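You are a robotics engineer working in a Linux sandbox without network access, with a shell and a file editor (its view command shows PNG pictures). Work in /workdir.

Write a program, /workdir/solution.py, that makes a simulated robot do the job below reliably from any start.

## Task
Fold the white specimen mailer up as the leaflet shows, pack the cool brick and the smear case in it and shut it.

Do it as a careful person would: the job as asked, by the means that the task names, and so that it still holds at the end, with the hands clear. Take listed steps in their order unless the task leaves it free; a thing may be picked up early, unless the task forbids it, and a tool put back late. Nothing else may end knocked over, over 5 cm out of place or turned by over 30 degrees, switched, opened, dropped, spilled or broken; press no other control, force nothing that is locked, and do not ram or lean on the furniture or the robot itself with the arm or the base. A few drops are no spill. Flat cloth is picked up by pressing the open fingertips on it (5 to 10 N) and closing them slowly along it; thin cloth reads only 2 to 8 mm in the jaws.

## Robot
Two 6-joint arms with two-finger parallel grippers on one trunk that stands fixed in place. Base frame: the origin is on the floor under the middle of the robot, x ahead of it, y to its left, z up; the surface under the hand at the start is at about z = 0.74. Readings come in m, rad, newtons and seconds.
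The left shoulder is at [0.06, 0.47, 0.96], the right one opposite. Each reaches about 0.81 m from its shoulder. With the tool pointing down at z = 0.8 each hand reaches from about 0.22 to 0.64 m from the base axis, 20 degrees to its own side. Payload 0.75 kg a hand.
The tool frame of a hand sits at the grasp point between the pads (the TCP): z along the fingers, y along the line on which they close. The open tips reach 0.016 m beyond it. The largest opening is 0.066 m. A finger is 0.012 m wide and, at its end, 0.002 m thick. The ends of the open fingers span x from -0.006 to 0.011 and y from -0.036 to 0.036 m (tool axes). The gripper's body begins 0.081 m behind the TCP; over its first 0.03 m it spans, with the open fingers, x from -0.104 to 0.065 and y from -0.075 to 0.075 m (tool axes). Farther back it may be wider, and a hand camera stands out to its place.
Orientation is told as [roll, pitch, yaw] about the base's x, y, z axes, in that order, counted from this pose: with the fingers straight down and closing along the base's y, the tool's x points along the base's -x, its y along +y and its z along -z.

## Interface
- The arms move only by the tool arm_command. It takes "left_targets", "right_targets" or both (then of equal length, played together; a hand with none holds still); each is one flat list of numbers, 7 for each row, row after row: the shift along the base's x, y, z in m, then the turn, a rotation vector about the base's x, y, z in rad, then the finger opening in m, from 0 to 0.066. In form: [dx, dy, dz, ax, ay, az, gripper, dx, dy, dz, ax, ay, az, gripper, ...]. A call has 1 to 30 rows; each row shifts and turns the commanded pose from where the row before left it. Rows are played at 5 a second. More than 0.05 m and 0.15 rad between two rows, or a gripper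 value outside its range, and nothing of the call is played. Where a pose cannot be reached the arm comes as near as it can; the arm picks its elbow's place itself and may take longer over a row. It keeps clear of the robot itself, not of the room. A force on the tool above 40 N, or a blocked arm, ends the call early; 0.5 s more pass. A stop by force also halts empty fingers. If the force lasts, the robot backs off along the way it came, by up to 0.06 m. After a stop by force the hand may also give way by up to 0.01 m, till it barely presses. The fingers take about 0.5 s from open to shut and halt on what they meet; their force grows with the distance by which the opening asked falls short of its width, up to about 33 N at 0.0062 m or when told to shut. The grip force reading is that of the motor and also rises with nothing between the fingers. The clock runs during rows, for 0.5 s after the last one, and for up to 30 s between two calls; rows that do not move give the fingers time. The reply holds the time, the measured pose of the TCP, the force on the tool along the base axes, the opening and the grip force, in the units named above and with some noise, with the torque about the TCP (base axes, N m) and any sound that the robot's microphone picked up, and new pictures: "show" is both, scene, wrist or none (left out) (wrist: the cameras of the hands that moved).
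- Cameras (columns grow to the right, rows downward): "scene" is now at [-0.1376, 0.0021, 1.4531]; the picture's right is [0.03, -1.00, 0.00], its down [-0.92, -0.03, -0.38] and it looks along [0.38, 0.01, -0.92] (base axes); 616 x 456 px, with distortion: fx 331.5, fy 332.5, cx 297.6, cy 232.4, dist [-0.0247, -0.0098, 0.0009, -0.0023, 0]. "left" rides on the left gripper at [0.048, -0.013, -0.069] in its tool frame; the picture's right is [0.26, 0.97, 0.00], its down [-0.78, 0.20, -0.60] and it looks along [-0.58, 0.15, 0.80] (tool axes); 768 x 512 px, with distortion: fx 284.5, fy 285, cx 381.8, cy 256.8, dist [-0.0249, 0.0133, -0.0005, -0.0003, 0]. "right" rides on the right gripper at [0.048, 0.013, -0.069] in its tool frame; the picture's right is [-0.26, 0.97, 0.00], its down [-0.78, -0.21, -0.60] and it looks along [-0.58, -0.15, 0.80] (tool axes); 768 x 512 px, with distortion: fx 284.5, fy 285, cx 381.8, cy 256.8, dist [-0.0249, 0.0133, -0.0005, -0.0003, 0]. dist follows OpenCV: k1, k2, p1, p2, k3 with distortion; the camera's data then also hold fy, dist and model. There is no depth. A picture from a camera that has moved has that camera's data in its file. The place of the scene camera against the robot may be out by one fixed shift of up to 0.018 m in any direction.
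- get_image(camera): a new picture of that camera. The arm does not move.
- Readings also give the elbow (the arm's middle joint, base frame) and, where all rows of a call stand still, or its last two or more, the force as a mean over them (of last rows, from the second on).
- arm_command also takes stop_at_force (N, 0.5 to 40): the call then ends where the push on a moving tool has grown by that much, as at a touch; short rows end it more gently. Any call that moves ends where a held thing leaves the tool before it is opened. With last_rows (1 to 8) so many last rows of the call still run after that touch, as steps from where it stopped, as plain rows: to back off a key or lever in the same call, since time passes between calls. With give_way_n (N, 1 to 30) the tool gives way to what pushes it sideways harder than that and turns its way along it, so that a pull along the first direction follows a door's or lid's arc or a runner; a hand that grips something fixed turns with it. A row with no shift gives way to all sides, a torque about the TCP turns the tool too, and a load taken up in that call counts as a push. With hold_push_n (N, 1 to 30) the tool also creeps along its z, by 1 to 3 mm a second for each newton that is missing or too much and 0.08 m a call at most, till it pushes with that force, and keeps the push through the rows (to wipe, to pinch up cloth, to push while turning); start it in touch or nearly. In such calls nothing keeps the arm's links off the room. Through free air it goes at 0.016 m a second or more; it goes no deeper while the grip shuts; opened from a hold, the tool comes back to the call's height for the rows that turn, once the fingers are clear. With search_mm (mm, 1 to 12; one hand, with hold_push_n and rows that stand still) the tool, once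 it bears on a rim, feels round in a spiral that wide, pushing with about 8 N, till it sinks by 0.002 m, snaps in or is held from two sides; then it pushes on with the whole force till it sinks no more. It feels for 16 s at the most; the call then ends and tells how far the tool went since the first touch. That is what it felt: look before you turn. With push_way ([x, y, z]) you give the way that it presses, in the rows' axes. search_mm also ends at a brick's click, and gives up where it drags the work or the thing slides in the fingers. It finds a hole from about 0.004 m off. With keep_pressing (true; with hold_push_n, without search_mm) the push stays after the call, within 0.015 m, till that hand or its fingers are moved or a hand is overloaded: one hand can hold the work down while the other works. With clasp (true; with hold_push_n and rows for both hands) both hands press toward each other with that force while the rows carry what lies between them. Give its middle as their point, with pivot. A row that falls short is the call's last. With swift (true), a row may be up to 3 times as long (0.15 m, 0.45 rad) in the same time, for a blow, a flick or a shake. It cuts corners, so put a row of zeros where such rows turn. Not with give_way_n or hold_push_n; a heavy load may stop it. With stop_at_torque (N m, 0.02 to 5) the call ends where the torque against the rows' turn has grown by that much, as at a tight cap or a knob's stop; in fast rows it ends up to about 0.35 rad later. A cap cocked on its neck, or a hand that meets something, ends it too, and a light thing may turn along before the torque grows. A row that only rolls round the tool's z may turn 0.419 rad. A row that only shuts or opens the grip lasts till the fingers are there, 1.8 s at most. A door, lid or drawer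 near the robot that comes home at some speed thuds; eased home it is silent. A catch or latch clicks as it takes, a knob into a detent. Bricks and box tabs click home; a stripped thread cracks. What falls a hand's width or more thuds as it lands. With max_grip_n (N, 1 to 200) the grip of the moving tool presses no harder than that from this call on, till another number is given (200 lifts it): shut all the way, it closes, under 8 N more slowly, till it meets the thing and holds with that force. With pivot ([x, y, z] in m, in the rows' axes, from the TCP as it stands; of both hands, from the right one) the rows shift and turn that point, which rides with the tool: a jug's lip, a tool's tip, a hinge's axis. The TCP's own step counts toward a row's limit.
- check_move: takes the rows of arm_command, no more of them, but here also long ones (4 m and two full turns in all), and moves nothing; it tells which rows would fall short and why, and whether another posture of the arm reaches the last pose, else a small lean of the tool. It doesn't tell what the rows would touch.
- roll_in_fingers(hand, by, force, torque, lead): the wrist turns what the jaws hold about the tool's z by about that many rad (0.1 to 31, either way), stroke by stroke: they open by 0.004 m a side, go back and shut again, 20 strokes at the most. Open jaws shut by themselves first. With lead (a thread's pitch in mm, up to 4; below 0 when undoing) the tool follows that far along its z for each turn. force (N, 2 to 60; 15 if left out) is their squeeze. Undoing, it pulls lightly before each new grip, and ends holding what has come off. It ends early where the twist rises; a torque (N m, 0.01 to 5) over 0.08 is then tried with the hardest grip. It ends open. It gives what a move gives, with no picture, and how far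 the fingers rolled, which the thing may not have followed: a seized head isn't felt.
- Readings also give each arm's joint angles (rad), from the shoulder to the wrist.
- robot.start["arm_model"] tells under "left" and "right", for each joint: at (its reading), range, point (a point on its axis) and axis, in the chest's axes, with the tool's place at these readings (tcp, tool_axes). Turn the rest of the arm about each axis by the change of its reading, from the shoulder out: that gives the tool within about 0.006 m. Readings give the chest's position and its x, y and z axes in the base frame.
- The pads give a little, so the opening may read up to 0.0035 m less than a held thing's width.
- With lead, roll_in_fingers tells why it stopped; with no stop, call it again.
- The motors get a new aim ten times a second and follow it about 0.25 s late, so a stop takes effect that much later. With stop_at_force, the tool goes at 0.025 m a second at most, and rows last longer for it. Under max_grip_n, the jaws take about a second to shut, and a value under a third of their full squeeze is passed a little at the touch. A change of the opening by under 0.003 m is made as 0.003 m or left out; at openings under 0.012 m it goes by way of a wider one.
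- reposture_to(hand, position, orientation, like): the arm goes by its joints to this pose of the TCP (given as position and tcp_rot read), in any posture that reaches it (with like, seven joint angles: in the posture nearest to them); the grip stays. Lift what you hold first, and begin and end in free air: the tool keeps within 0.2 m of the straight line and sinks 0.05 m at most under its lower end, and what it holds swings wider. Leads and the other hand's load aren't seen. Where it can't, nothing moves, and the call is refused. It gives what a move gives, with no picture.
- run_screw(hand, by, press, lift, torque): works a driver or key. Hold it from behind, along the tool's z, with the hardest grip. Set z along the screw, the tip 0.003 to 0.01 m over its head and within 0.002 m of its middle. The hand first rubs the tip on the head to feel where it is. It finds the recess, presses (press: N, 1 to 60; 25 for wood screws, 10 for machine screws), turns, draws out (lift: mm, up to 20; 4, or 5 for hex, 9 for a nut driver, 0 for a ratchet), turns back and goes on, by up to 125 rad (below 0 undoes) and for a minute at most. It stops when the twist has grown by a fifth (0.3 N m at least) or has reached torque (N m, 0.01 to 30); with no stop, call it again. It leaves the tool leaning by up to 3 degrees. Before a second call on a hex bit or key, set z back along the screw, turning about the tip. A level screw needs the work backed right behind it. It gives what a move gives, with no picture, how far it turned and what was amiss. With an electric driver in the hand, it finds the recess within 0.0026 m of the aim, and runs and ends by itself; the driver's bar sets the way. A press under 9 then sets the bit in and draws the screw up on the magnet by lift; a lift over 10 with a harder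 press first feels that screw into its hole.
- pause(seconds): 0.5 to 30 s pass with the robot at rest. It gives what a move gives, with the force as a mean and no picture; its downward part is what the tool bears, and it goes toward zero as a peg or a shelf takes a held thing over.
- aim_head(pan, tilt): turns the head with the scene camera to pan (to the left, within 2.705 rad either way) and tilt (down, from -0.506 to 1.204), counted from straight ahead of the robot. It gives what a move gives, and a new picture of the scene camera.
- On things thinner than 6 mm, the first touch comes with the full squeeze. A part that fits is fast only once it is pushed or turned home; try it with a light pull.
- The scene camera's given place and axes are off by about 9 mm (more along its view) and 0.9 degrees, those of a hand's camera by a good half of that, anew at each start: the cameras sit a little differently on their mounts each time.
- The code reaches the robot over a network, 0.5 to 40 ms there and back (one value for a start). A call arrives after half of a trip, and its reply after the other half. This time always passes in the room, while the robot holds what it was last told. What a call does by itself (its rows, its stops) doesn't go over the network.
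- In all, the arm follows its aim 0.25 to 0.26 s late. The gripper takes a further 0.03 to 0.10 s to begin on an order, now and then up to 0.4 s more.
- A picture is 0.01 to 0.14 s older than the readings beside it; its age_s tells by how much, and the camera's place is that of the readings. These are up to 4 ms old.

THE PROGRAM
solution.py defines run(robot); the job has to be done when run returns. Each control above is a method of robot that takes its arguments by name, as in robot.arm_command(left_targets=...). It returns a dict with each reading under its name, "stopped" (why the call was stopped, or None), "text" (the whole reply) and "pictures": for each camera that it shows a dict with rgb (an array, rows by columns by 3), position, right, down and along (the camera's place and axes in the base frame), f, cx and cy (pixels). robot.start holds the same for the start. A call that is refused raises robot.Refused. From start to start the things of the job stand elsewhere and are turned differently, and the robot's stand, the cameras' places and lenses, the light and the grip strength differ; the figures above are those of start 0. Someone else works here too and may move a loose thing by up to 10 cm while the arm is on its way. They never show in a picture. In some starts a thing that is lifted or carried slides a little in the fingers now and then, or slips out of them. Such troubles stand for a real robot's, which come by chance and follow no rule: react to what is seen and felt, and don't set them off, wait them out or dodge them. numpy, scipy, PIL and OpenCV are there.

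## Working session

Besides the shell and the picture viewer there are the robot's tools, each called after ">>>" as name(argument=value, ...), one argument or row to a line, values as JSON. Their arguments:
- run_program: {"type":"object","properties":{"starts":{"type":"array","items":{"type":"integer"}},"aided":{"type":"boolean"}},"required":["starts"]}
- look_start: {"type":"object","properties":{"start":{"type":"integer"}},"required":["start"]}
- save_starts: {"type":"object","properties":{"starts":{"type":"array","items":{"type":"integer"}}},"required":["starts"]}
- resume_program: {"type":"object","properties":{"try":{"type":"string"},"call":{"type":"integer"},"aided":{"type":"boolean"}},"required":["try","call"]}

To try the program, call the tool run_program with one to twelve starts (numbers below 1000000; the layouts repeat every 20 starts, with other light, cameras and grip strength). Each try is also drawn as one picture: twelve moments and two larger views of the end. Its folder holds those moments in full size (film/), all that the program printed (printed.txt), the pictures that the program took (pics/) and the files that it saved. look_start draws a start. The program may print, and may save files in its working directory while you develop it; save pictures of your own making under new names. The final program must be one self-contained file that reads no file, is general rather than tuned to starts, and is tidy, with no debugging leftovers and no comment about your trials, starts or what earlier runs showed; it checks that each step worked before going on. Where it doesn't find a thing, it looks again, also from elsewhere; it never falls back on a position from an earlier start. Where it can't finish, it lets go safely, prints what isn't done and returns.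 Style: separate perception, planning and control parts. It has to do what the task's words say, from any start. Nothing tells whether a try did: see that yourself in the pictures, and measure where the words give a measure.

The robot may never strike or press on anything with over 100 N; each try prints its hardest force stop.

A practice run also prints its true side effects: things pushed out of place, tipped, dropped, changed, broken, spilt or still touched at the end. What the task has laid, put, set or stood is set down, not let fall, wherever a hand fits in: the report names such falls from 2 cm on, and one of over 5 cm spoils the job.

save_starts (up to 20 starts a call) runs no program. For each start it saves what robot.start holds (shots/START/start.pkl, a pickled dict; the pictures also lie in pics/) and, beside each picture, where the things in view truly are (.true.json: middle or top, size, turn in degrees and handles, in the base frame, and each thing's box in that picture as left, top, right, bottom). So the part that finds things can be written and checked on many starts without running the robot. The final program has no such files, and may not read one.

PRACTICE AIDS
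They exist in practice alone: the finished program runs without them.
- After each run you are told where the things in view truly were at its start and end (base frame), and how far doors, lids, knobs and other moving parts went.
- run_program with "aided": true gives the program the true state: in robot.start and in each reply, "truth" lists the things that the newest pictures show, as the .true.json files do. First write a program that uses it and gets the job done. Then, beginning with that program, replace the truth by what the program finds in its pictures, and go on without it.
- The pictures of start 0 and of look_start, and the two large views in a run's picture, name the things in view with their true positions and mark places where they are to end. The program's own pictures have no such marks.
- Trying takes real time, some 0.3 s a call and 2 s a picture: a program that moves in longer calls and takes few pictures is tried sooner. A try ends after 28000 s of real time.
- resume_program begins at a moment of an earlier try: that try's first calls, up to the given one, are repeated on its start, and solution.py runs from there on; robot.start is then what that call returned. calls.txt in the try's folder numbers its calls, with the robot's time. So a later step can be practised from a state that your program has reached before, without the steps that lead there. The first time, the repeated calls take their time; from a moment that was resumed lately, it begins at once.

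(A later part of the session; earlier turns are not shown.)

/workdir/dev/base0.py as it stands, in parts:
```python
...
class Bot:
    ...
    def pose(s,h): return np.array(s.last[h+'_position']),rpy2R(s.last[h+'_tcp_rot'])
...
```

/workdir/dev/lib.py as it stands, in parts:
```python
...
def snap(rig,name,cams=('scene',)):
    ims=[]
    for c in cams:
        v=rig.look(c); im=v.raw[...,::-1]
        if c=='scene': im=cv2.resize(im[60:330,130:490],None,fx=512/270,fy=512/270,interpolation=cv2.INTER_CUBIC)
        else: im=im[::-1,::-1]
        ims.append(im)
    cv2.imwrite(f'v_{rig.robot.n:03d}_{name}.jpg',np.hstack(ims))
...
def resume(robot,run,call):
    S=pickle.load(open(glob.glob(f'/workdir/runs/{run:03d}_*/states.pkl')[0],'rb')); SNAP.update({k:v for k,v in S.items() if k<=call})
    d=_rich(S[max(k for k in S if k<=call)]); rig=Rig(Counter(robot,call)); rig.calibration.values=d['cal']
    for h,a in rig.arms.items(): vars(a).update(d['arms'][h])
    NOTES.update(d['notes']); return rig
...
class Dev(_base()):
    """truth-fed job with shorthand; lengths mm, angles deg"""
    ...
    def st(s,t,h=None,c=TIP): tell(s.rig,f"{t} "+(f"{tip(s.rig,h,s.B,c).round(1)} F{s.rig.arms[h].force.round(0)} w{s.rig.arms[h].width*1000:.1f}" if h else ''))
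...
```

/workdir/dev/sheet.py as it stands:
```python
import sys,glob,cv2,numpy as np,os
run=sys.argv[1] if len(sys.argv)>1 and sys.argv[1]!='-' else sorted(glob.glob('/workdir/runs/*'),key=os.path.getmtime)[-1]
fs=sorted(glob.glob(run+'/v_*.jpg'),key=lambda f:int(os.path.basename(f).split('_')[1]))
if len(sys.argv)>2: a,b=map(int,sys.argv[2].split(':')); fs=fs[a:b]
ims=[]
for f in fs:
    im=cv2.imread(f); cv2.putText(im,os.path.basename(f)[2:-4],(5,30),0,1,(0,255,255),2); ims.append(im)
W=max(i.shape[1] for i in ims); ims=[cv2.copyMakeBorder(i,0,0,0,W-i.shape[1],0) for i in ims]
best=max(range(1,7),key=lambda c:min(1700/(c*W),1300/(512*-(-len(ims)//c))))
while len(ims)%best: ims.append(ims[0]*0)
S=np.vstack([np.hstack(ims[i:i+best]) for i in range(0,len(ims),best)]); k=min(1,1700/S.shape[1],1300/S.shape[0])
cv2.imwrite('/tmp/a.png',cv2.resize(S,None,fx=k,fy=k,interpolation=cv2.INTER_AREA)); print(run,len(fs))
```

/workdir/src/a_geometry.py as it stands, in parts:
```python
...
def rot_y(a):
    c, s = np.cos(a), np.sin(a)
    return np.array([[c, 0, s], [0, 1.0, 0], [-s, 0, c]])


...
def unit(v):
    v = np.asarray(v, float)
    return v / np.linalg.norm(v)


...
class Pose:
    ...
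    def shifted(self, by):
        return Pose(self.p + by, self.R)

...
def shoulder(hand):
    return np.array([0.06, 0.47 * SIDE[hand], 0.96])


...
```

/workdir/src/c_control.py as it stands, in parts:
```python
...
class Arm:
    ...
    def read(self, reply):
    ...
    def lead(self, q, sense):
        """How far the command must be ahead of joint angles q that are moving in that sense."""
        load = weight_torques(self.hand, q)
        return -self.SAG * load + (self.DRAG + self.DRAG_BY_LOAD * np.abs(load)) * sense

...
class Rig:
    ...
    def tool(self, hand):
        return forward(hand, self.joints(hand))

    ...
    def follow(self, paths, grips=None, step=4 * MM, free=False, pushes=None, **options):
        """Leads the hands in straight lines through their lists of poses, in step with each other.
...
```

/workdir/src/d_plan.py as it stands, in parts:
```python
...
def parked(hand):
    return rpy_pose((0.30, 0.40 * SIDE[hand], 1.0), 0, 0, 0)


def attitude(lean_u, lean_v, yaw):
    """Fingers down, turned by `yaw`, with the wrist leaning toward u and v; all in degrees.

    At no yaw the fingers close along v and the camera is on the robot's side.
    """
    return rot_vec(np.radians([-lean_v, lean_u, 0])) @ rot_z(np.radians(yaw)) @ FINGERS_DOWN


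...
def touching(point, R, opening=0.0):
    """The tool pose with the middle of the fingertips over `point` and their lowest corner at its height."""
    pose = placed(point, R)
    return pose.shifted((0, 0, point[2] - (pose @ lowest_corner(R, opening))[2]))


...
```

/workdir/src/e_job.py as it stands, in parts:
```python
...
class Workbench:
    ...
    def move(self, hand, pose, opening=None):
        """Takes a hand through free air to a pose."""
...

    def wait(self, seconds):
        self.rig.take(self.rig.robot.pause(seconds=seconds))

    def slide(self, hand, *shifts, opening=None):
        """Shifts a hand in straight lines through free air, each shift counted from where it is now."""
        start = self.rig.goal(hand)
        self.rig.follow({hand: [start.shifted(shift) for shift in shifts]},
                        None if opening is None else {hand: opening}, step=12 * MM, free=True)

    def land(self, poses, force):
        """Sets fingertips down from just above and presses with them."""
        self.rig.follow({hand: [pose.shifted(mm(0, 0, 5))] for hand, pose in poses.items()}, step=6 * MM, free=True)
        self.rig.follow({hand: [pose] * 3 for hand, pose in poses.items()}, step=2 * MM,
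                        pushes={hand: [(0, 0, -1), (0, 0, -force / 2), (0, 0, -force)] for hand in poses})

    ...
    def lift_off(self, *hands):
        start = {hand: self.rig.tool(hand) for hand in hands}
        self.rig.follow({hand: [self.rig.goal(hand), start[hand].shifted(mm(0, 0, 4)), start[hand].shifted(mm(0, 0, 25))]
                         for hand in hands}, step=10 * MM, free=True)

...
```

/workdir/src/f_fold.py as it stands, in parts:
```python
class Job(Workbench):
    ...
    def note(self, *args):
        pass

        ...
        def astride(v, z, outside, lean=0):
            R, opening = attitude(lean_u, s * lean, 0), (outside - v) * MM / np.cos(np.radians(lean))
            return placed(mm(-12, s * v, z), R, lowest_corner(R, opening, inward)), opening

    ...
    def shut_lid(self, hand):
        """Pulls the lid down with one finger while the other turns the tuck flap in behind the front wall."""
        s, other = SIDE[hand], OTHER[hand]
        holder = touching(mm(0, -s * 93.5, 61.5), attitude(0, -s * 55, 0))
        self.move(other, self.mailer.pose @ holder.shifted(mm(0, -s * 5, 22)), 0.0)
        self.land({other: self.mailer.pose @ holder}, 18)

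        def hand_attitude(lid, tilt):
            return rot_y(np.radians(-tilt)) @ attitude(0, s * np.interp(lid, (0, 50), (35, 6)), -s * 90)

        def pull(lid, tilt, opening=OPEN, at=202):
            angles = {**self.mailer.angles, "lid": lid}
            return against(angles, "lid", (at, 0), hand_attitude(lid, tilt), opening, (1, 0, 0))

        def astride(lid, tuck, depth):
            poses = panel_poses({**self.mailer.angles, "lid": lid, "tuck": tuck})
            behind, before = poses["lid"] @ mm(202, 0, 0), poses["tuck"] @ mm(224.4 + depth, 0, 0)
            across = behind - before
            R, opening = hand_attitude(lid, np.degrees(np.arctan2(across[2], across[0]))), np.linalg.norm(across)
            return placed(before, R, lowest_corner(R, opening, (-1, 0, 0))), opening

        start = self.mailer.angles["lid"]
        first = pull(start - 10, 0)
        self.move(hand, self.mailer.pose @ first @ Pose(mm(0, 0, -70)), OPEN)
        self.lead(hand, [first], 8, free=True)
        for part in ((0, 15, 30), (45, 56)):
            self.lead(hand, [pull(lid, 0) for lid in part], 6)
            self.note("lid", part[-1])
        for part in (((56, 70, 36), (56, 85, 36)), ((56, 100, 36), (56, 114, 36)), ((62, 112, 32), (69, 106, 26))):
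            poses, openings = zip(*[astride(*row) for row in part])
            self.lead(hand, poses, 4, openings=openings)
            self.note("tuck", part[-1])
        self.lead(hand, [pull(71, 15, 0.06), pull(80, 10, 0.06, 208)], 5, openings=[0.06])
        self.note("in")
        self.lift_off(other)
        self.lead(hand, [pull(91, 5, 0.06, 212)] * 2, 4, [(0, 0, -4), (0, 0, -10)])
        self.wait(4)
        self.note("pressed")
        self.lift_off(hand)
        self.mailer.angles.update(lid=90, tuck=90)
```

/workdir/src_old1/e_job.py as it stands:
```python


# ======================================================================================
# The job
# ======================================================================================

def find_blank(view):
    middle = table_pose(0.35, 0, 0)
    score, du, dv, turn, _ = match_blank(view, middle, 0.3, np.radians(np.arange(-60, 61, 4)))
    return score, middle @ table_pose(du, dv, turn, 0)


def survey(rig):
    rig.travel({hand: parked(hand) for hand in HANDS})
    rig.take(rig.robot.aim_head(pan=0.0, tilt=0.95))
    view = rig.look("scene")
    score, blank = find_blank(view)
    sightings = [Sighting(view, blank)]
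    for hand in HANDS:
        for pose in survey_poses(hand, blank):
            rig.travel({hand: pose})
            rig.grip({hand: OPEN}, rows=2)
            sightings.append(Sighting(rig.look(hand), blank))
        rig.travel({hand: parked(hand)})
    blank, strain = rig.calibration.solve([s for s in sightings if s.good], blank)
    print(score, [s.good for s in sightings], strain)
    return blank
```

View /workdir/runs/066_start12/film.png

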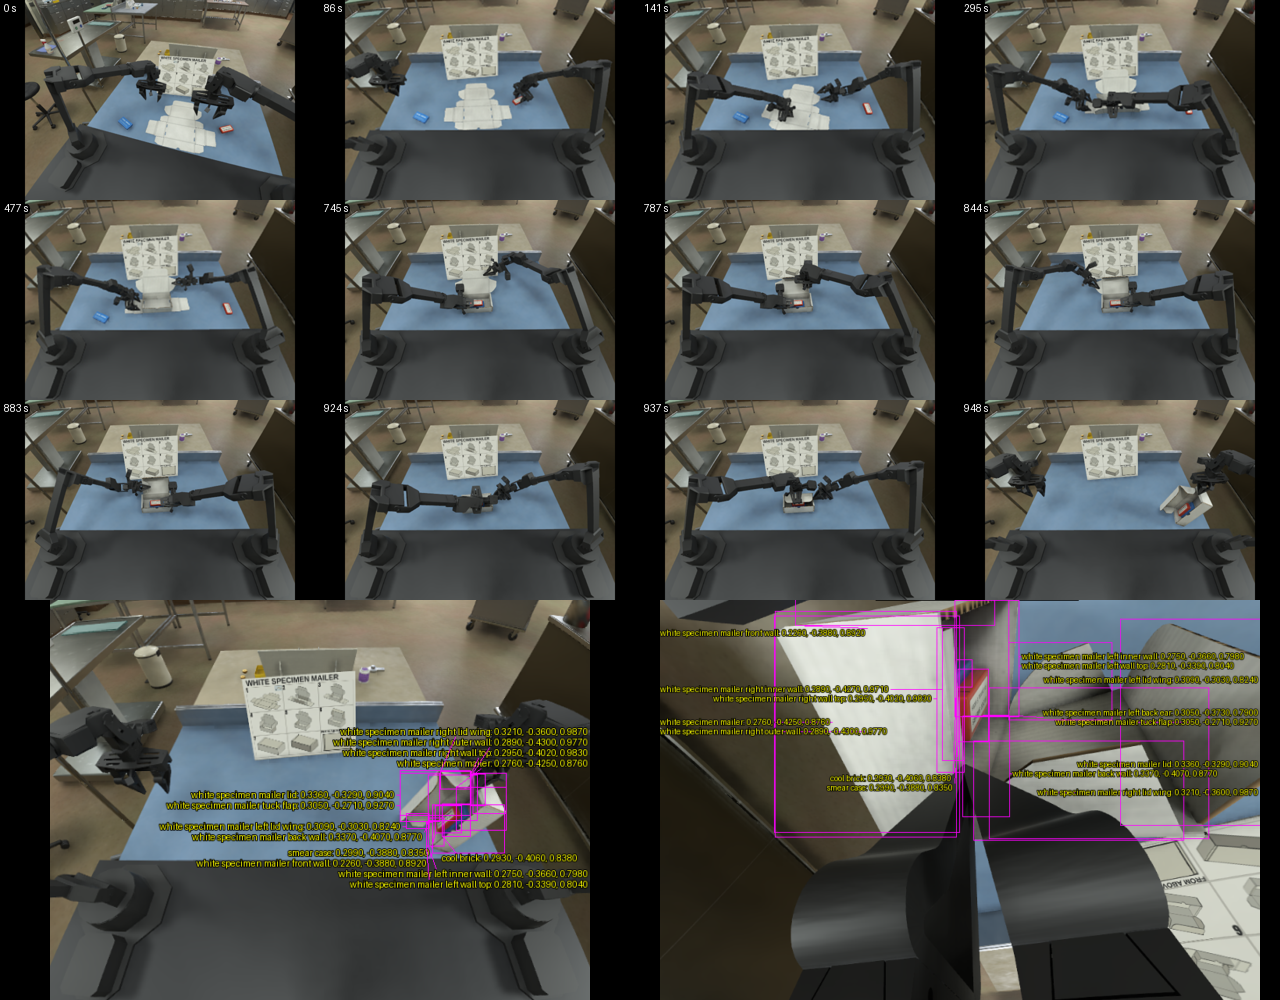

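```bash
cd /workdir && python3 - <<'E'
s=open('src/f_fold.py').read()
s=s.replace('''        holder = touching(mm(0, -s * 93.5, 61.5), attitude(0, -s * 55, 0))
        self.move(other, self.mailer.pose @ holder.shifted(mm(0, -s * 5, 22)), 0.0)
        self.land({other: self.mailer.pose @ holder}, 18)
''','''        holder = touching(mm(-15, -s * 87, 61.5), attitude(0, -s * 68, 0))
        self.move(other, self.mailer.pose @ holder.shifted(mm(0, -s * 5, 22)), 0.0)
        self.land({other: self.mailer.pose @ holder}, 12)
        self.st("holder", other)
''')
a=s.index('        for part in ((0, 15, 30), (45, 56)):'); b=s.index('        self.lead(hand, [pull(71, 15')
s=s[:a]+'''        self.lead(hand, [pull(lid, 0) for lid in (0, 15, 28)], 6)
        self.note("lid")
        for part in (((28, 70, 36), (28, 90, 36)), ((42, 100, 36), (56, 114, 36)), ((62, 112, 32), (69, 106, 26))):
            poses, openings = zip(*[astride(*row) for row in part])
            self.lead(hand, poses, 4, openings=openings)
            self.note("tuck", part[-1])
            if part[0][0] == 28:
                self.lift_off(other)
                self.slide(other, self.mailer.pose.R @ mm(0, -s * 60, 0))
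                self.note("free")
'''+s[b:]
s=s.replace('''        self.note("in")
        self.lift_off(other)
''','''        self.note("in")
''')
open('src/f_fold.py','w').write(s)
E
cat > solution.py <<'E'
exec(open('/workdir/dev/lib.py').read())
def run(robot):
    rig=resume(robot,66,404); d=Dev(rig)
    d.snaps=True; d.watch='left'; d.cams=('right','scene')
    d.shut_lid('left'); d.move('left',parked('left')); d.move('right',parked('right')); d.see('lid','tuck'); snap(rig,'end')
E
python3 dev/dry.py
```

```text
  ! ['run:5', 'shut_lid:394'] left body/tuck=-9 cam/tuck=-10
  ! ['run:5', 'shut_lid:395'] left body/tuck=-8 cam/tuck=-8 cam/LW=3
dry ok 16 calls 1.2 s
```

>>> resume_program(
  try="066_start12",
  call=404,
  aided=true,
)

```text
start 12: the program ran to its end; ended at 954 s after 34 calls; force stops 0; side effects: none; picture: runs/067_start12/film.png
truly, at the start (base frame, m): white specimen mailer middle [0.336, 0.004, 0.741], turned -88.0 degrees; cool brick middle [0.305, 0.377, 0.748], turned -115.0 degrees; white specimen mailer inside top [0.34, 0.004, 0.743], turned -88.0 degrees; smear case middle [0.434, -0.285, 0.748], turned 118.0 degrees; white specimen mailer left inner wall middle [0.328, 0.195, 0.741], turned to 0.0 degrees (shut 90.0, open 0.0); white specimen mailer left wall top middle [0.329, 0.164, 0.741], turned to 0.0 degrees (shut 90.0, open 0.0); white specimen mailer left outer wall middle [0.331, 0.131, 0.741], turned to -0.0 degrees (shut 90.0, open 0.0); white specimen mailer left back ear middle [0.415, 0.127, 0.741], turned to 0.0 degrees (shut 90.0, open 0.0); white specimen mailer left front ear middle [0.247, 0.12, 0.741], turned to -0.0 degrees (shut 90.0, open 0.0); white specimen mailer left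 lid wing middle [0.502, 0.119, 0.741], turned to 0.0 degrees (shut 90.0, open 0.0); white specimen mailer right front ear middle [0.257, -0.119, 0.741], turned to -0.0 degrees (shut 90.0, open 0.0); white specimen mailer back wall middle [0.421, 0.007, 0.741], turned to -0.0 degrees (shut 90.0, open 0.0); white specimen mailer right outer wall middle [0.341, -0.123, 0.741], turned to -0.0 degrees (shut 90.0, open 0.0); white specimen mailer front wall middle [0.251, 0.0, 0.741], turned to 0.0 degrees (shut 90.0, open 0.0); white specimen mailer right wall top middle [0.342, -0.156, 0.741], turned to 0.0 degrees (shut 90.0, open 0.0); white specimen mailer right inner wall middle [0.344, -0.188, 0.741], turned to 0.0 degrees (shut 90.0, open 0.0)
truly, at the end (base frame, m): white specimen mailer middle [0.323, 0.006, 0.741], turned -89.0 degrees; cool brick middle [0.328, 0.004, 0.751], turned 92.0 degrees; white specimen mailer inside top [0.327, 0.006, 0.743], turned -89.0 degrees; smear case middle [0.329, 0.008, 0.768], turned -89.0 degrees; white specimen mailer left lid wing middle [0.36, 0.093, 0.856], turned to 91.8 degrees (shut 90.0, open 0.0); white specimen mailer right lid wing middle [0.363, -0.084, 0.856], turned to 80.9 degrees (shut 90.0, open 0.0); white specimen mailer left wall top middle [0.321, 0.101, 0.8], turned to 81.2 degrees (shut 90.0, open 0.0); white specimen mailer right wall top middle [0.324, -0.089, 0.8], turned to 87.4 degrees (shut 90.0, open 0.0); white specimen mailer left outer wall middle [0.321, 0.104, 0.771], turned to 89.6 degrees (shut 90.0, open 0.0); white specimen mailer left inner wall middle [0.321, 0.097, 0.772], turned to 98.0 degrees (shut 90.0, open 0.0); white specimen mailer right outer wall middle [0.324, -0.093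, 0.771], turned to 89.5 degrees (shut 90.0, open 0.0); white specimen mailer right inner wall middle [0.324, -0.086, 0.771], turned to 91.9 degrees (shut 90.0, open 0.0); white specimen mailer tuck flap middle [0.365, 0.006, 0.924], turned to 56.7 degrees (shut 90.0, open 0.0); white specimen mailer lid middle [0.382, 0.007, 0.854], turned to -3.1 degrees (shut 90.0, open 0.0)
truly, parts that move: white specimen mailer left inner wall turns from 90 (shut) to 0 (open) degrees: 0 at the start, 0 to 99.4 on the way, 98 at the end; white specimen mailer left wall top turns from 90 (shut) to 0 (open) degrees: 0 at the start, 0 to 81.3 on the way, 81.2 at the end; white specimen mailer left outer wall turns from 90 (shut) to 0 (open) degrees: -0 at the start, -0 to 90.2 on the way, 89.6 at the end; white specimen mailer left back ear turns from 90 (shut) to 0 (open) degrees: 0 at the start, 0 to 89.5 on the way, 89.5 at the end; white specimen mailer left front ear turns from 90 (shut) to 0 (open) degrees: -0 at the start, -0 to -0 on the way, -0 at the end; white specimen mailer left lid wing turns from 90 (shut) to 0 (open) degrees: 0 at the start, 0 to 155.8 on the way, 91.8 at the end; white specimen mailer right front ear turns from 90 (shut) to 0 (open) degrees: -0 at the start, -0 to -0 on the way, -0 at the end; white specimen mailer back wall turns from 90 (shut) to 0 (open) degrees: -0 at the start, -0 to 91.3 on the way, 89.8 at the end
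#407 holder [-15.1 -86.7  61.8] F[ 2.  2. 20.] w0.0 back=90.2 front=89.6 LI=98.1 LO=89.6 LT=81.1 LW=92.0 lid=-27.9 RI=92.2 RO=90.3 RT=88.3 RW=91.6 tuck=64.5 n12 [401, 12, 741] -86.0 
#412 lid [-12.1  -0.9 136.2] F[-2.  5. -0.] w65.9 back=91.3 lid=24.9 tuck=65.4 n12 [401, 12, 741] -86.0 
#415 tuck (28, 90, 36) [ 16.8   2.1 146.4] F[13. -6.  2.] w53.8 LBE=89.5 lid=3.2 tuck=88.9 n12 [395, 14, 741] -84.0 
#419 free [ -6.2 -10.2 146. ] F[ 3. -4. -1.] w48.8 back=90.0 lid=-11.1 RO=89.5 RT=87.4 RW=79.7 tuck=104.8 n12 [344, -4, 743] -86.0 1
  <420 arm_command> stopped in row 22 (left hand): the held thing left the tool
#423 tuck (56, 114, 36) [-27.7  -6.2 100.3] F[-0.  0.  2.] w39.8 back=91.3 lid=20.3 tuck=118.7 n12 [345, -2, 746] -86.0 5
#426 tuck (69, 106, 26) [-33.   -7.3  89. ] F[-2.  4.  9.] w39.8 lid=26.3 tuck=113.7 n12 [342, -3, 741] -86.0 
#429 in [-55.5  -3.9  82. ] F[-1.  3.  5.] w60.5 lid=17.5 RW=80.9 tuck=84.9 n12 [328, -3, 741] -88.0 
#433 pressed [-57.2  -3.   76.7] F[ 3. -1. 29.] w61.6 lid=16.6 tuck=98.3 n12 [324, -2, 741] -89.0 
box [324.2   6. ] 0.9 lid=-3 tuck=57
```

```bash
cd /workdir && python3 dev/sheet.py
```

```text
/workdir/runs/067_start12 8
```

View /tmp/a.png

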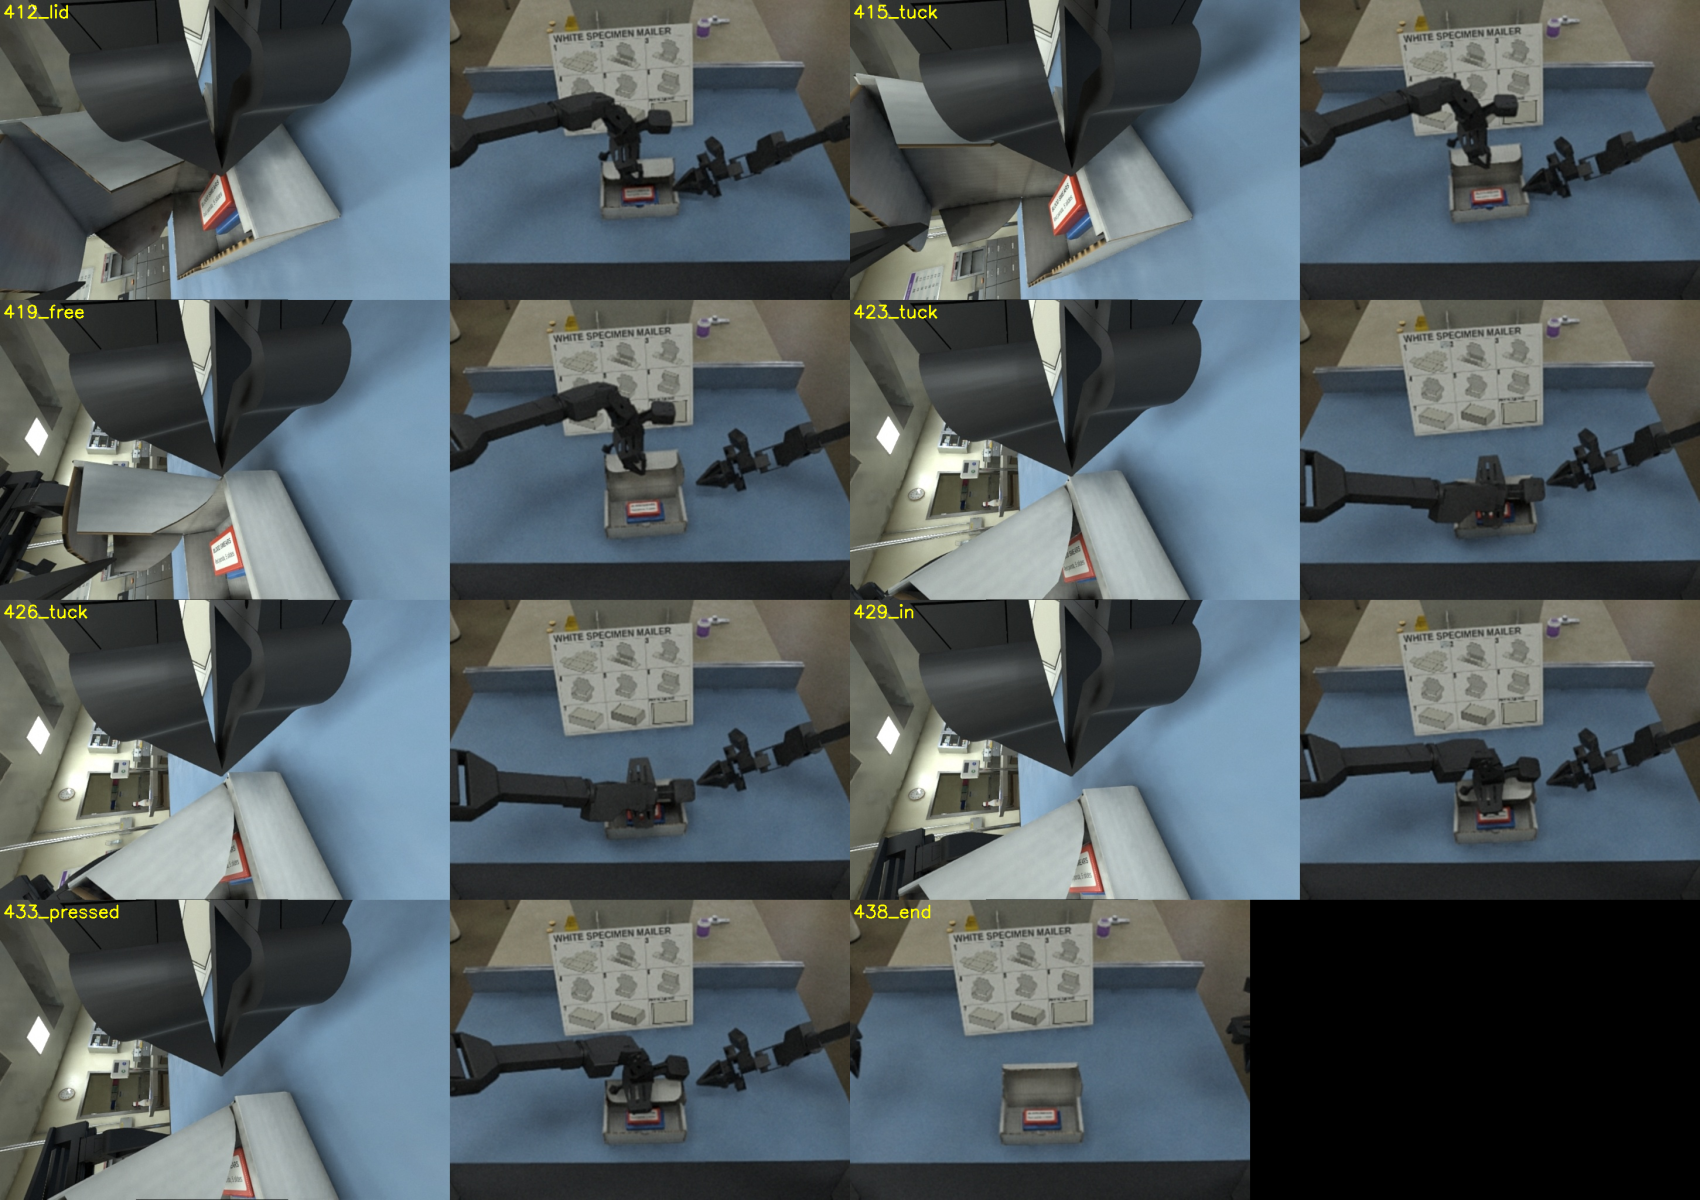

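```bash
cd /workdir && python3 - <<'E'
s=open('src/f_fold.py').read()
s=s.replace("mm(-15, -s * 87, 61.5)","mm(-15, -s * 91, 61.5)").replace("self.land({other: self.mailer.pose @ holder}, 12)","self.land({other: self.mailer.pose @ holder}, 11)")
s=s.replace("opening=OPEN, at=202","opening=OPEN, at=212").replace('poses["lid"] @ mm(202, 0, 0)','poses["lid"] @ mm(210, 0, 0)')
a=s.index('        self.lead(hand, [pull(lid, 0) for lid in (0, 15, 28)], 6)'); b=s.index('        self.lead(hand, [pull(91, 5')
s=s[:a]+'''        for part in ((0, 15, 30), (45, 56)):
            self.lead(hand, [pull(lid, 0) for lid in part], 6)
            self.note("lid", part[-1])
        for part in (((56, 66, 34), (56, 85, 36)), ((56, 100, 36), (56, 114, 36)), ((62, 112, 32), (69, 106, 26))):
            poses, openings = zip(*[astride(*row) for row in part])
            self.lead(hand, poses, 4, openings=openings)
            self.note("tuck", part[-1])
        self.lead(hand, [pull(71, 15, 0.06), pull(80, 10, 0.06)], 5, openings=[0.06])
        self.note("in")
        self.lift_off(other)
'''+s[b:]
open('src/f_fold.py','w').write(s)
E
python3 dev/dry.py
```

```text
  ! ['run:5', 'shut_lid:394'] left body/tuck=0 cam/tuck=-12
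  ! ['run:5', 'shut_lid:396'] left body/tuck=2 cam/tuck=-9
  ! ['run:5', 'shut_lid:400'] left platform 6
dry ok 16 calls 1.2 s
```

>>> resume_program(
  try="066_start12",
  call=404,
  aided=true,
)

```text
start 12: the program ran to its end; ended at 950 s after 33 calls; force stops 0; side effects: none; picture: runs/068_start12/film.png
truly, at the start (base frame, m): white specimen mailer middle [0.336, 0.004, 0.741], turned -88.0 degrees; cool brick middle [0.305, 0.377, 0.748], turned -115.0 degrees; white specimen mailer inside top [0.34, 0.004, 0.743], turned -88.0 degrees; smear case middle [0.434, -0.285, 0.748], turned 118.0 degrees; white specimen mailer left inner wall middle [0.328, 0.195, 0.741], turned to 0.0 degrees (shut 90.0, open 0.0); white specimen mailer left wall top middle [0.329, 0.164, 0.741], turned to 0.0 degrees (shut 90.0, open 0.0); white specimen mailer left outer wall middle [0.331, 0.131, 0.741], turned to -0.0 degrees (shut 90.0, open 0.0); white specimen mailer left back ear middle [0.415, 0.127, 0.741], turned to 0.0 degrees (shut 90.0, open 0.0); white specimen mailer left front ear middle [0.247, 0.12, 0.741], turned to -0.0 degrees (shut 90.0, open 0.0); white specimen mailer left lid wing middle [0.502, 0.119, 0.741], turned to 0.0 degrees (shut 90.0, open 0.0); white specimen mailer right front ear middle [0.257, -0.119, 0.741], turned to -0.0 degrees (shut 90.0, open 0.0); white specimen mailer back wall middle [0.421, 0.007, 0.741], turned to -0.0 degrees (shut 90.0, open 0.0); white specimen mailer right outer wall middle [0.341, -0.123, 0.741], turned to -0.0 degrees (shut 90.0, open 0.0); white specimen mailer front wall middle [0.251, 0.0, 0.741], turned to 0.0 degrees (shut 90.0, open 0.0); white specimen mailer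 right wall top middle [0.342, -0.156, 0.741], turned to 0.0 degrees (shut 90.0, open 0.0); white specimen mailer right inner wall middle [0.344, -0.188, 0.741], turned to 0.0 degrees (shut 90.0, open 0.0)
truly, at the end (base frame, m): white specimen mailer middle [0.401, 0.012, 0.741], turned -86.0 degrees; cool brick middle [0.399, 0.01, 0.751], turned 94.0 degrees; smear case middle [0.4, 0.013, 0.768], turned -86.0 degrees; white specimen mailer left lid wing middle [0.393, 0.098, 0.815], turned to 91.9 degrees (shut 90.0, open 0.0); white specimen mailer left wall top middle [0.395, 0.107, 0.8], turned to 81.1 degrees (shut 90.0, open 0.0); white specimen mailer left outer wall middle [0.395, 0.11, 0.771], turned to 89.6 degrees (shut 90.0, open 0.0); white specimen mailer left inner wall middle [0.395, 0.103, 0.772], turned to 98.1 degrees (shut 90.0, open 0.0); white specimen mailer right lid wing middle [0.404, -0.074, 0.815], turned to 91.5 degrees (shut 90.0, open 0.0); white specimen mailer right wall top middle [0.407, -0.083, 0.8], turned to 88.3 degrees (shut 90.0, open 0.0); white specimen mailer right outer wall middle [0.407, -0.086, 0.771], turned to 89.5 degrees (shut 90.0, open 0.0); white specimen mailer tuck flap middle [0.343, 0.009, 0.857], turned to 52.5 degrees (shut 90.0, open 0.0); white specimen mailer lid middle [0.411, 0.013, 0.832], turned to 52.7 degrees (shut 90.0, open 0.0)
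truly, parts that move: white specimen mailer left inner wall turns from 90 (shut) to 0 (open) degrees: 0 at the start, 0 to 98.1 on the way, 98.1 at the end; white specimen mailer left wall top turns from 90 (shut) to 0 (open) degrees: 0 at the start, 0 to 81.1 on the way, 81.1 at the end; white specimen mailer left outer wall turns from 90 (shut) to 0 (open) degrees: -0 at the start, -0 to 89.6 on the way, 89.6 at the end; white specimen mailer left back ear turns from 90 (shut) to 0 (open) degrees: 0 at the start, 0 to 89.5 on the way, 89.5 at the end; white specimen mailer left front ear turns from 90 (shut) to 0 (open) degrees: -0 at the start, -0 to -0 on the way, -0 at the end; white specimen mailer left lid wing turns from 90 (shut) to 0 (open) degrees: 0 at the start, 0 to 92 on the way, 91.9 at the end; white specimen mailer right front ear turns from 90 (shut) to 0 (open) degrees: -0 at the start, -0 to 89.5 on the way, 89.5 at the end; white specimen mailer back wall turns from 90 (shut) to 0 (open) degrees: -0 at the start, -0 to 91.3 on the way, 91.3 at the end
#407 holder [-16.6 -90.7  61.8] F[ 1.  3. 19.] w0.0 back=90.2 front=89.6 LI=98.1 LO=89.6 LT=81.1 lid=-27.9 RFE=89.5 RI=91.6 RO=89.5 RT=88.7 RW=91.6 tuck=64.5 n12 [401, 12, 742] -86.0 
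#412 lid 30 [-16.1   1.1 145.6] F[-2.  4. -0.] w65.9 back=91.3 LW=92.0 lid=24.6 tuck=65.3 n12 [401, 12, 741] -86.0 
#415 lid 56 [-48.3  -0.5 117.9] F[0. 4. 2.] w65.9 lid=50.6 n12 [401, 12, 741] -86.0 
#418 tuck (56, 85, 36) [-42.8  -8.8 106.3] F[ 2. -6.  0.] w43.3 lid=54.8 tuck=80.4 n11 [401, 12, 741] -86.0 
#421 tuck (56, 114, 36) [-39.4 -10.5  99.7] F[-2.  0.  3.] w34.7 lid=57.4 tuck=102.6 n11 [401, 12, 741] -86.0 
#424 tuck (69, 106, 26) [-41.2 -11.9  95.2] F[-2.  1.  4.] w29.6 lid=61.6 tuck=101.4 n11 [401, 11, 741] -86.0 
#427 in [-68.1  -1.9  75.5] F[-3.  5.  3.] w60.8 lid=77.3 tuck=65.3 n11 [401, 11, 741] -86.0 
#432 pressed [-71.   -1.5  61.9] F[ 0. -1. 17.] w60.8 front=91.3 lid=86.9 tuck=37.8 n11 [401, 11, 741] -86.0 
box [402.5  12. ] 3.6 lid=53 tuck=52
```

```bash
cd /workdir && python3 dev/sheet.py
```

```text
/workdir/runs/068_start12 8
```

View /tmp/a.png

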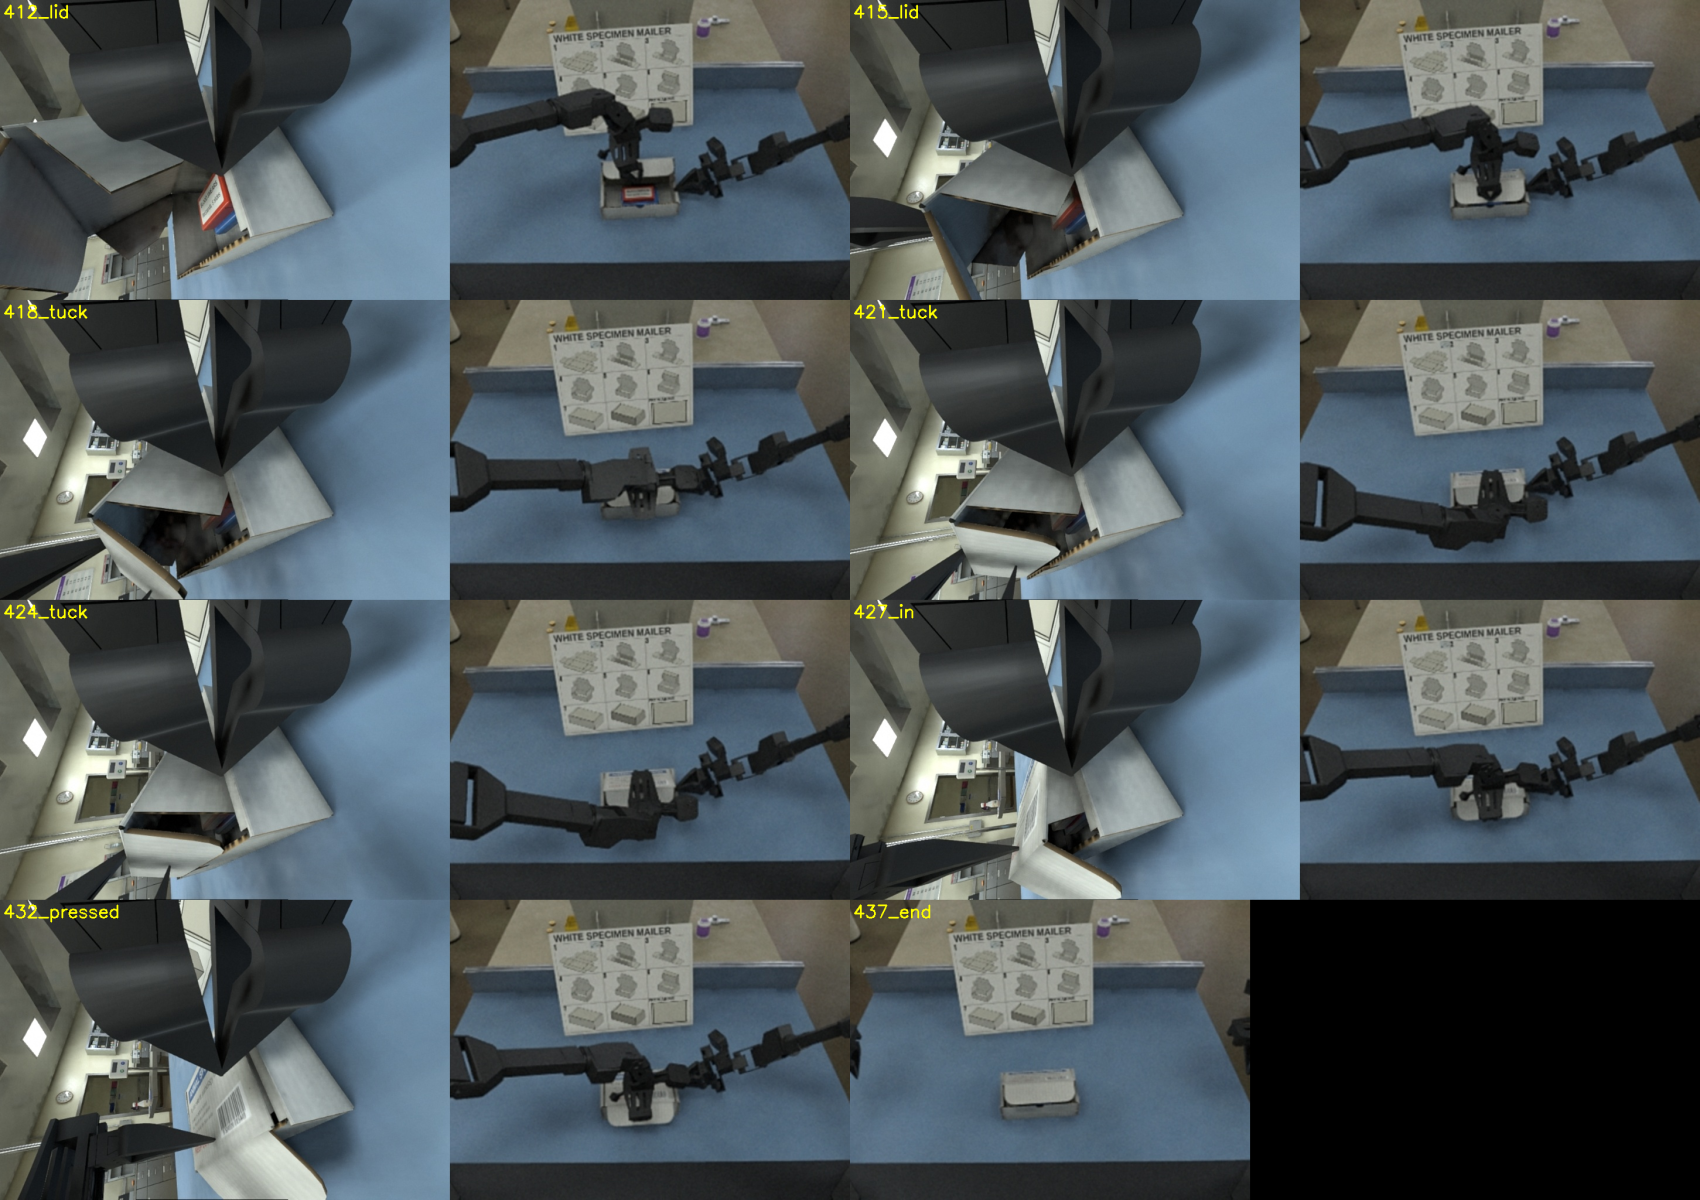

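```bash
cd /workdir && python3 - <<'E'
s=open('src/f_fold.py').read()
a=s.index('        for part in ((0, 15, 30), (45, 56)):'); b=s.index('        self.lead(hand, [pull(71, 15')
s=s[:a]+'''        arc = (0, 15, 30, 45, 54)
        self.lead(hand, [pull(lid, 0) for lid in arc], 6, [-2.3 * rot_y(np.radians(-lid))[:, 0] for lid in arc])
        self.note("lid")
        poses, openings = zip(*[astride(54, *row) for row in ((66, 34), (85, 36), (100, 36), (116, 36))])
        self.lead(hand, poses, 4, [(-1, 0, -2), (1, 0, -3), (1.5, 0, -3), (1.8, 0, -3)], openings)
        self.note("squeezed")
        push = self.insist(hand, poses[-1])
        self.note("insisted", push)
        poses, openings = zip(*[astride(*row) for row in ((62, 114, 33), (70, 106, 27))])
        self.lead(hand, poses, 3, [push], openings)
        self.note("entered")
'''+s[b:]
open('src/f_fold.py','w').write(s)
s=open('src/e_job.py').read()
s=s.replace('''    def wait(self, seconds):''','''    def insist(self, hand, pose):
        """Pushes harder till a loaded hand no longer trails its pose sideways, where the arm is soft; gives the push."""
        rig, goal = self.rig, self.mailer.pose @ pose
        sideways = unit(np.cross((0, 0, 1), goal.p - shoulder(hand)))
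        for _ in range(4):
            trail = (goal @ TIP - rig.tool(hand) @ TIP) @ sideways
            if abs(trail) < 1.5 * MM:
                break
            rig.follow({hand: [goal] * 2}, pushes={hand: rig.arms[hand].push + np.clip(200 * trail, -2, 2) * sideways})
        return self.mailer.pose.R.T @ rig.arms[hand].push

    def wait(self, seconds):''')
open('src/e_job.py','w').write(s)
E
python3 dev/dry.py
```

```text
  ! ['run:5', 'shut_lid:394'] left body/tuck=0 cam/tuck=-12
  ! ['run:5', 'shut_lid:396'] left body/tuck=2 cam/tuck=-9
  ! ['run:5', 'shut_lid:404'] left platform 5
  ! ['run:5', 'shut_lid:406'] left platform 4
dry ok 15 calls 1.2 s
```

>>> resume_program(
  try="066_start12",
  call=404,
  aided=true,
)

```text
start 12: the program ran to its end; ended at 954 s after 34 calls; force stops 0; side effects: none; picture: runs/069_start12/film.png
truly, at the start (base frame, m): white specimen mailer middle [0.336, 0.004, 0.741], turned -88.0 degrees; cool brick middle [0.305, 0.377, 0.748], turned -115.0 degrees; white specimen mailer inside top [0.34, 0.004, 0.743], turned -88.0 degrees; smear case middle [0.434, -0.285, 0.748], turned 118.0 degrees; white specimen mailer left inner wall middle [0.328, 0.195, 0.741], turned to 0.0 degrees (shut 90.0, open 0.0); white specimen mailer left wall top middle [0.329, 0.164, 0.741], turned to 0.0 degrees (shut 90.0, open 0.0); white specimen mailer left outer wall middle [0.331, 0.131, 0.741], turned to -0.0 degrees (shut 90.0, open 0.0); white specimen mailer left back ear middle [0.415, 0.127, 0.741], turned to 0.0 degrees (shut 90.0, open 0.0); white specimen mailer left front ear middle [0.247, 0.12, 0.741], turned to -0.0 degrees (shut 90.0, open 0.0); white specimen mailer left lid wing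 middle [0.502, 0.119, 0.741], turned to 0.0 degrees (shut 90.0, open 0.0); white specimen mailer right front ear middle [0.257, -0.119, 0.741], turned to -0.0 degrees (shut 90.0, open 0.0); white specimen mailer back wall middle [0.421, 0.007, 0.741], turned to -0.0 degrees (shut 90.0, open 0.0); white specimen mailer right outer wall middle [0.341, -0.123, 0.741], turned to -0.0 degrees (shut 90.0, open 0.0); white specimen mailer front wall middle [0.251, 0.0, 0.741], turned to 0.0 degrees (shut 90.0, open 0.0); white specimen mailer right wall top middle [0.342, -0.156, 0.741], turned to 0.0 degrees (shut 90.0, open 0.0); white specimen mailer right inner wall middle [0.344, -0.188, 0.741], turned to 0.0 degrees (shut 90.0, open 0.0)
truly, at the end (base frame, m): white specimen mailer middle [0.401, 0.012, 0.741], turned -87.0 degrees; cool brick middle [0.4, 0.009, 0.751], turned 94.0 degrees; smear case middle [0.4, 0.013, 0.768], turned -87.0 degrees; white specimen mailer left wall top middle [0.395, 0.107, 0.8], turned to 81.1 degrees (shut 90.0, open 0.0); white specimen mailer left outer wall middle [0.395, 0.11, 0.771], turned to 89.6 degrees (shut 90.0, open 0.0); white specimen mailer left inner wall middle [0.395, 0.103, 0.772], turned to 98.1 degrees (shut 90.0, open 0.0); white specimen mailer left lid wing middle [0.396, 0.098, 0.776], turned to 91.9 degrees (shut 90.0, open 0.0); white specimen mailer right wall top middle [0.406, -0.083, 0.8], turned to 88.9 degrees (shut 90.0, open 0.0); white specimen mailer right outer wall middle [0.407, -0.087, 0.771], turned to 89.5 degrees (shut 90.0, open 0.0); white specimen mailer right inner wall middle [0.406, -0.08, 0.771], turned to 90.4 degrees (shut 90.0, open 0.0); white specimen mailer right lid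 wing middle [0.406, -0.075, 0.776], turned to 91.5 degrees (shut 90.0, open 0.0); white specimen mailer lid middle [0.401, 0.012, 0.797], turned to 91.3 degrees (shut 90.0, open 0.0)
truly, parts that move: white specimen mailer left inner wall turns from 90 (shut) to 0 (open) degrees: 0 at the start, 0 to 98.1 on the way, 98.1 at the end; white specimen mailer left wall top turns from 90 (shut) to 0 (open) degrees: 0 at the start, 0 to 81.1 on the way, 81.1 at the end; white specimen mailer left outer wall turns from 90 (shut) to 0 (open) degrees: -0 at the start, -0 to 89.6 on the way, 89.6 at the end; white specimen mailer left back ear turns from 90 (shut) to 0 (open) degrees: 0 at the start, 0 to 0 on the way, 0 at the end; white specimen mailer left front ear turns from 90 (shut) to 0 (open) degrees: -0 at the start, -0 to -0 on the way, -0 at the end; white specimen mailer left lid wing turns from 90 (shut) to 0 (open) degrees: 0 at the start, 0 to 92 on the way, 91.9 at the end; white specimen mailer right front ear turns from 90 (shut) to 0 (open) degrees: -0 at the start, -0 to 89.5 on the way, 89.5 at the end; white specimen mailer back wall turns from 90 (shut) to 0 (open) degrees: -0 at the start, -0 to 91.3 on the way, 91.1 at the end
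#407 holder [-15.8 -90.5  61.8] F[ 2.  2. 18.] w0.0 back=90.2 front=89.6 LI=98.1 LO=89.6 LT=81.1 lid=-27.9 RFE=89.5 RI=91.5 RO=89.6 RT=88.9 RW=91.6 tuck=64.5 n12 [401, 12, 741] -86.0 
#413 lid [-54.3  -2.1 116.9] F[-1.  3.  2.] w65.9 back=91.3 LW=92.0 lid=53.5 tuck=65.3 n12 [401, 12, 741] -86.0 
#416 squeezed [-34.9  -5.5  96.4] F[-1. -3.  3.] w34.7 lid=57.9 tuck=110.8 n12 [401, 12, 741] -86.0 
#421 insisted [ 3.28  0.82 -3.  ] [-31.6  -3.7  96.7] F[-3. -2.  4.] w34.7 back=90.4 tuck=114.6 n12 [401, 12, 741] -86.0 
  <422 arm_command> stopped in row 9 (left hand): the held thing left the tool
#425 entered [-35.8  -1.4  80.1] F[-2.  0. -1.] w28.5 lid=69.7 tuck=116.4 n12 [401, 12, 741] -86.0 
#428 in [-65.5  -1.3  77.8] F[-2.  5.  2.] w60.5 lid=76.1 RI=90.6 tuck=100.0 n12 [401, 11, 741] -86.0 
#433 pressed [-71.3   1.7  54.7] F[ 1. -2. 13.] w60.5 lid=91.3 tuck=88.2 n11 [401, 12, 741] -87.0 
box [402.5  12. ] 3.4 lid=91 tuck=90
```

```bash
cd /workdir && python3 dev/sheet.py
```

```text
/workdir/runs/069_start12 7
```

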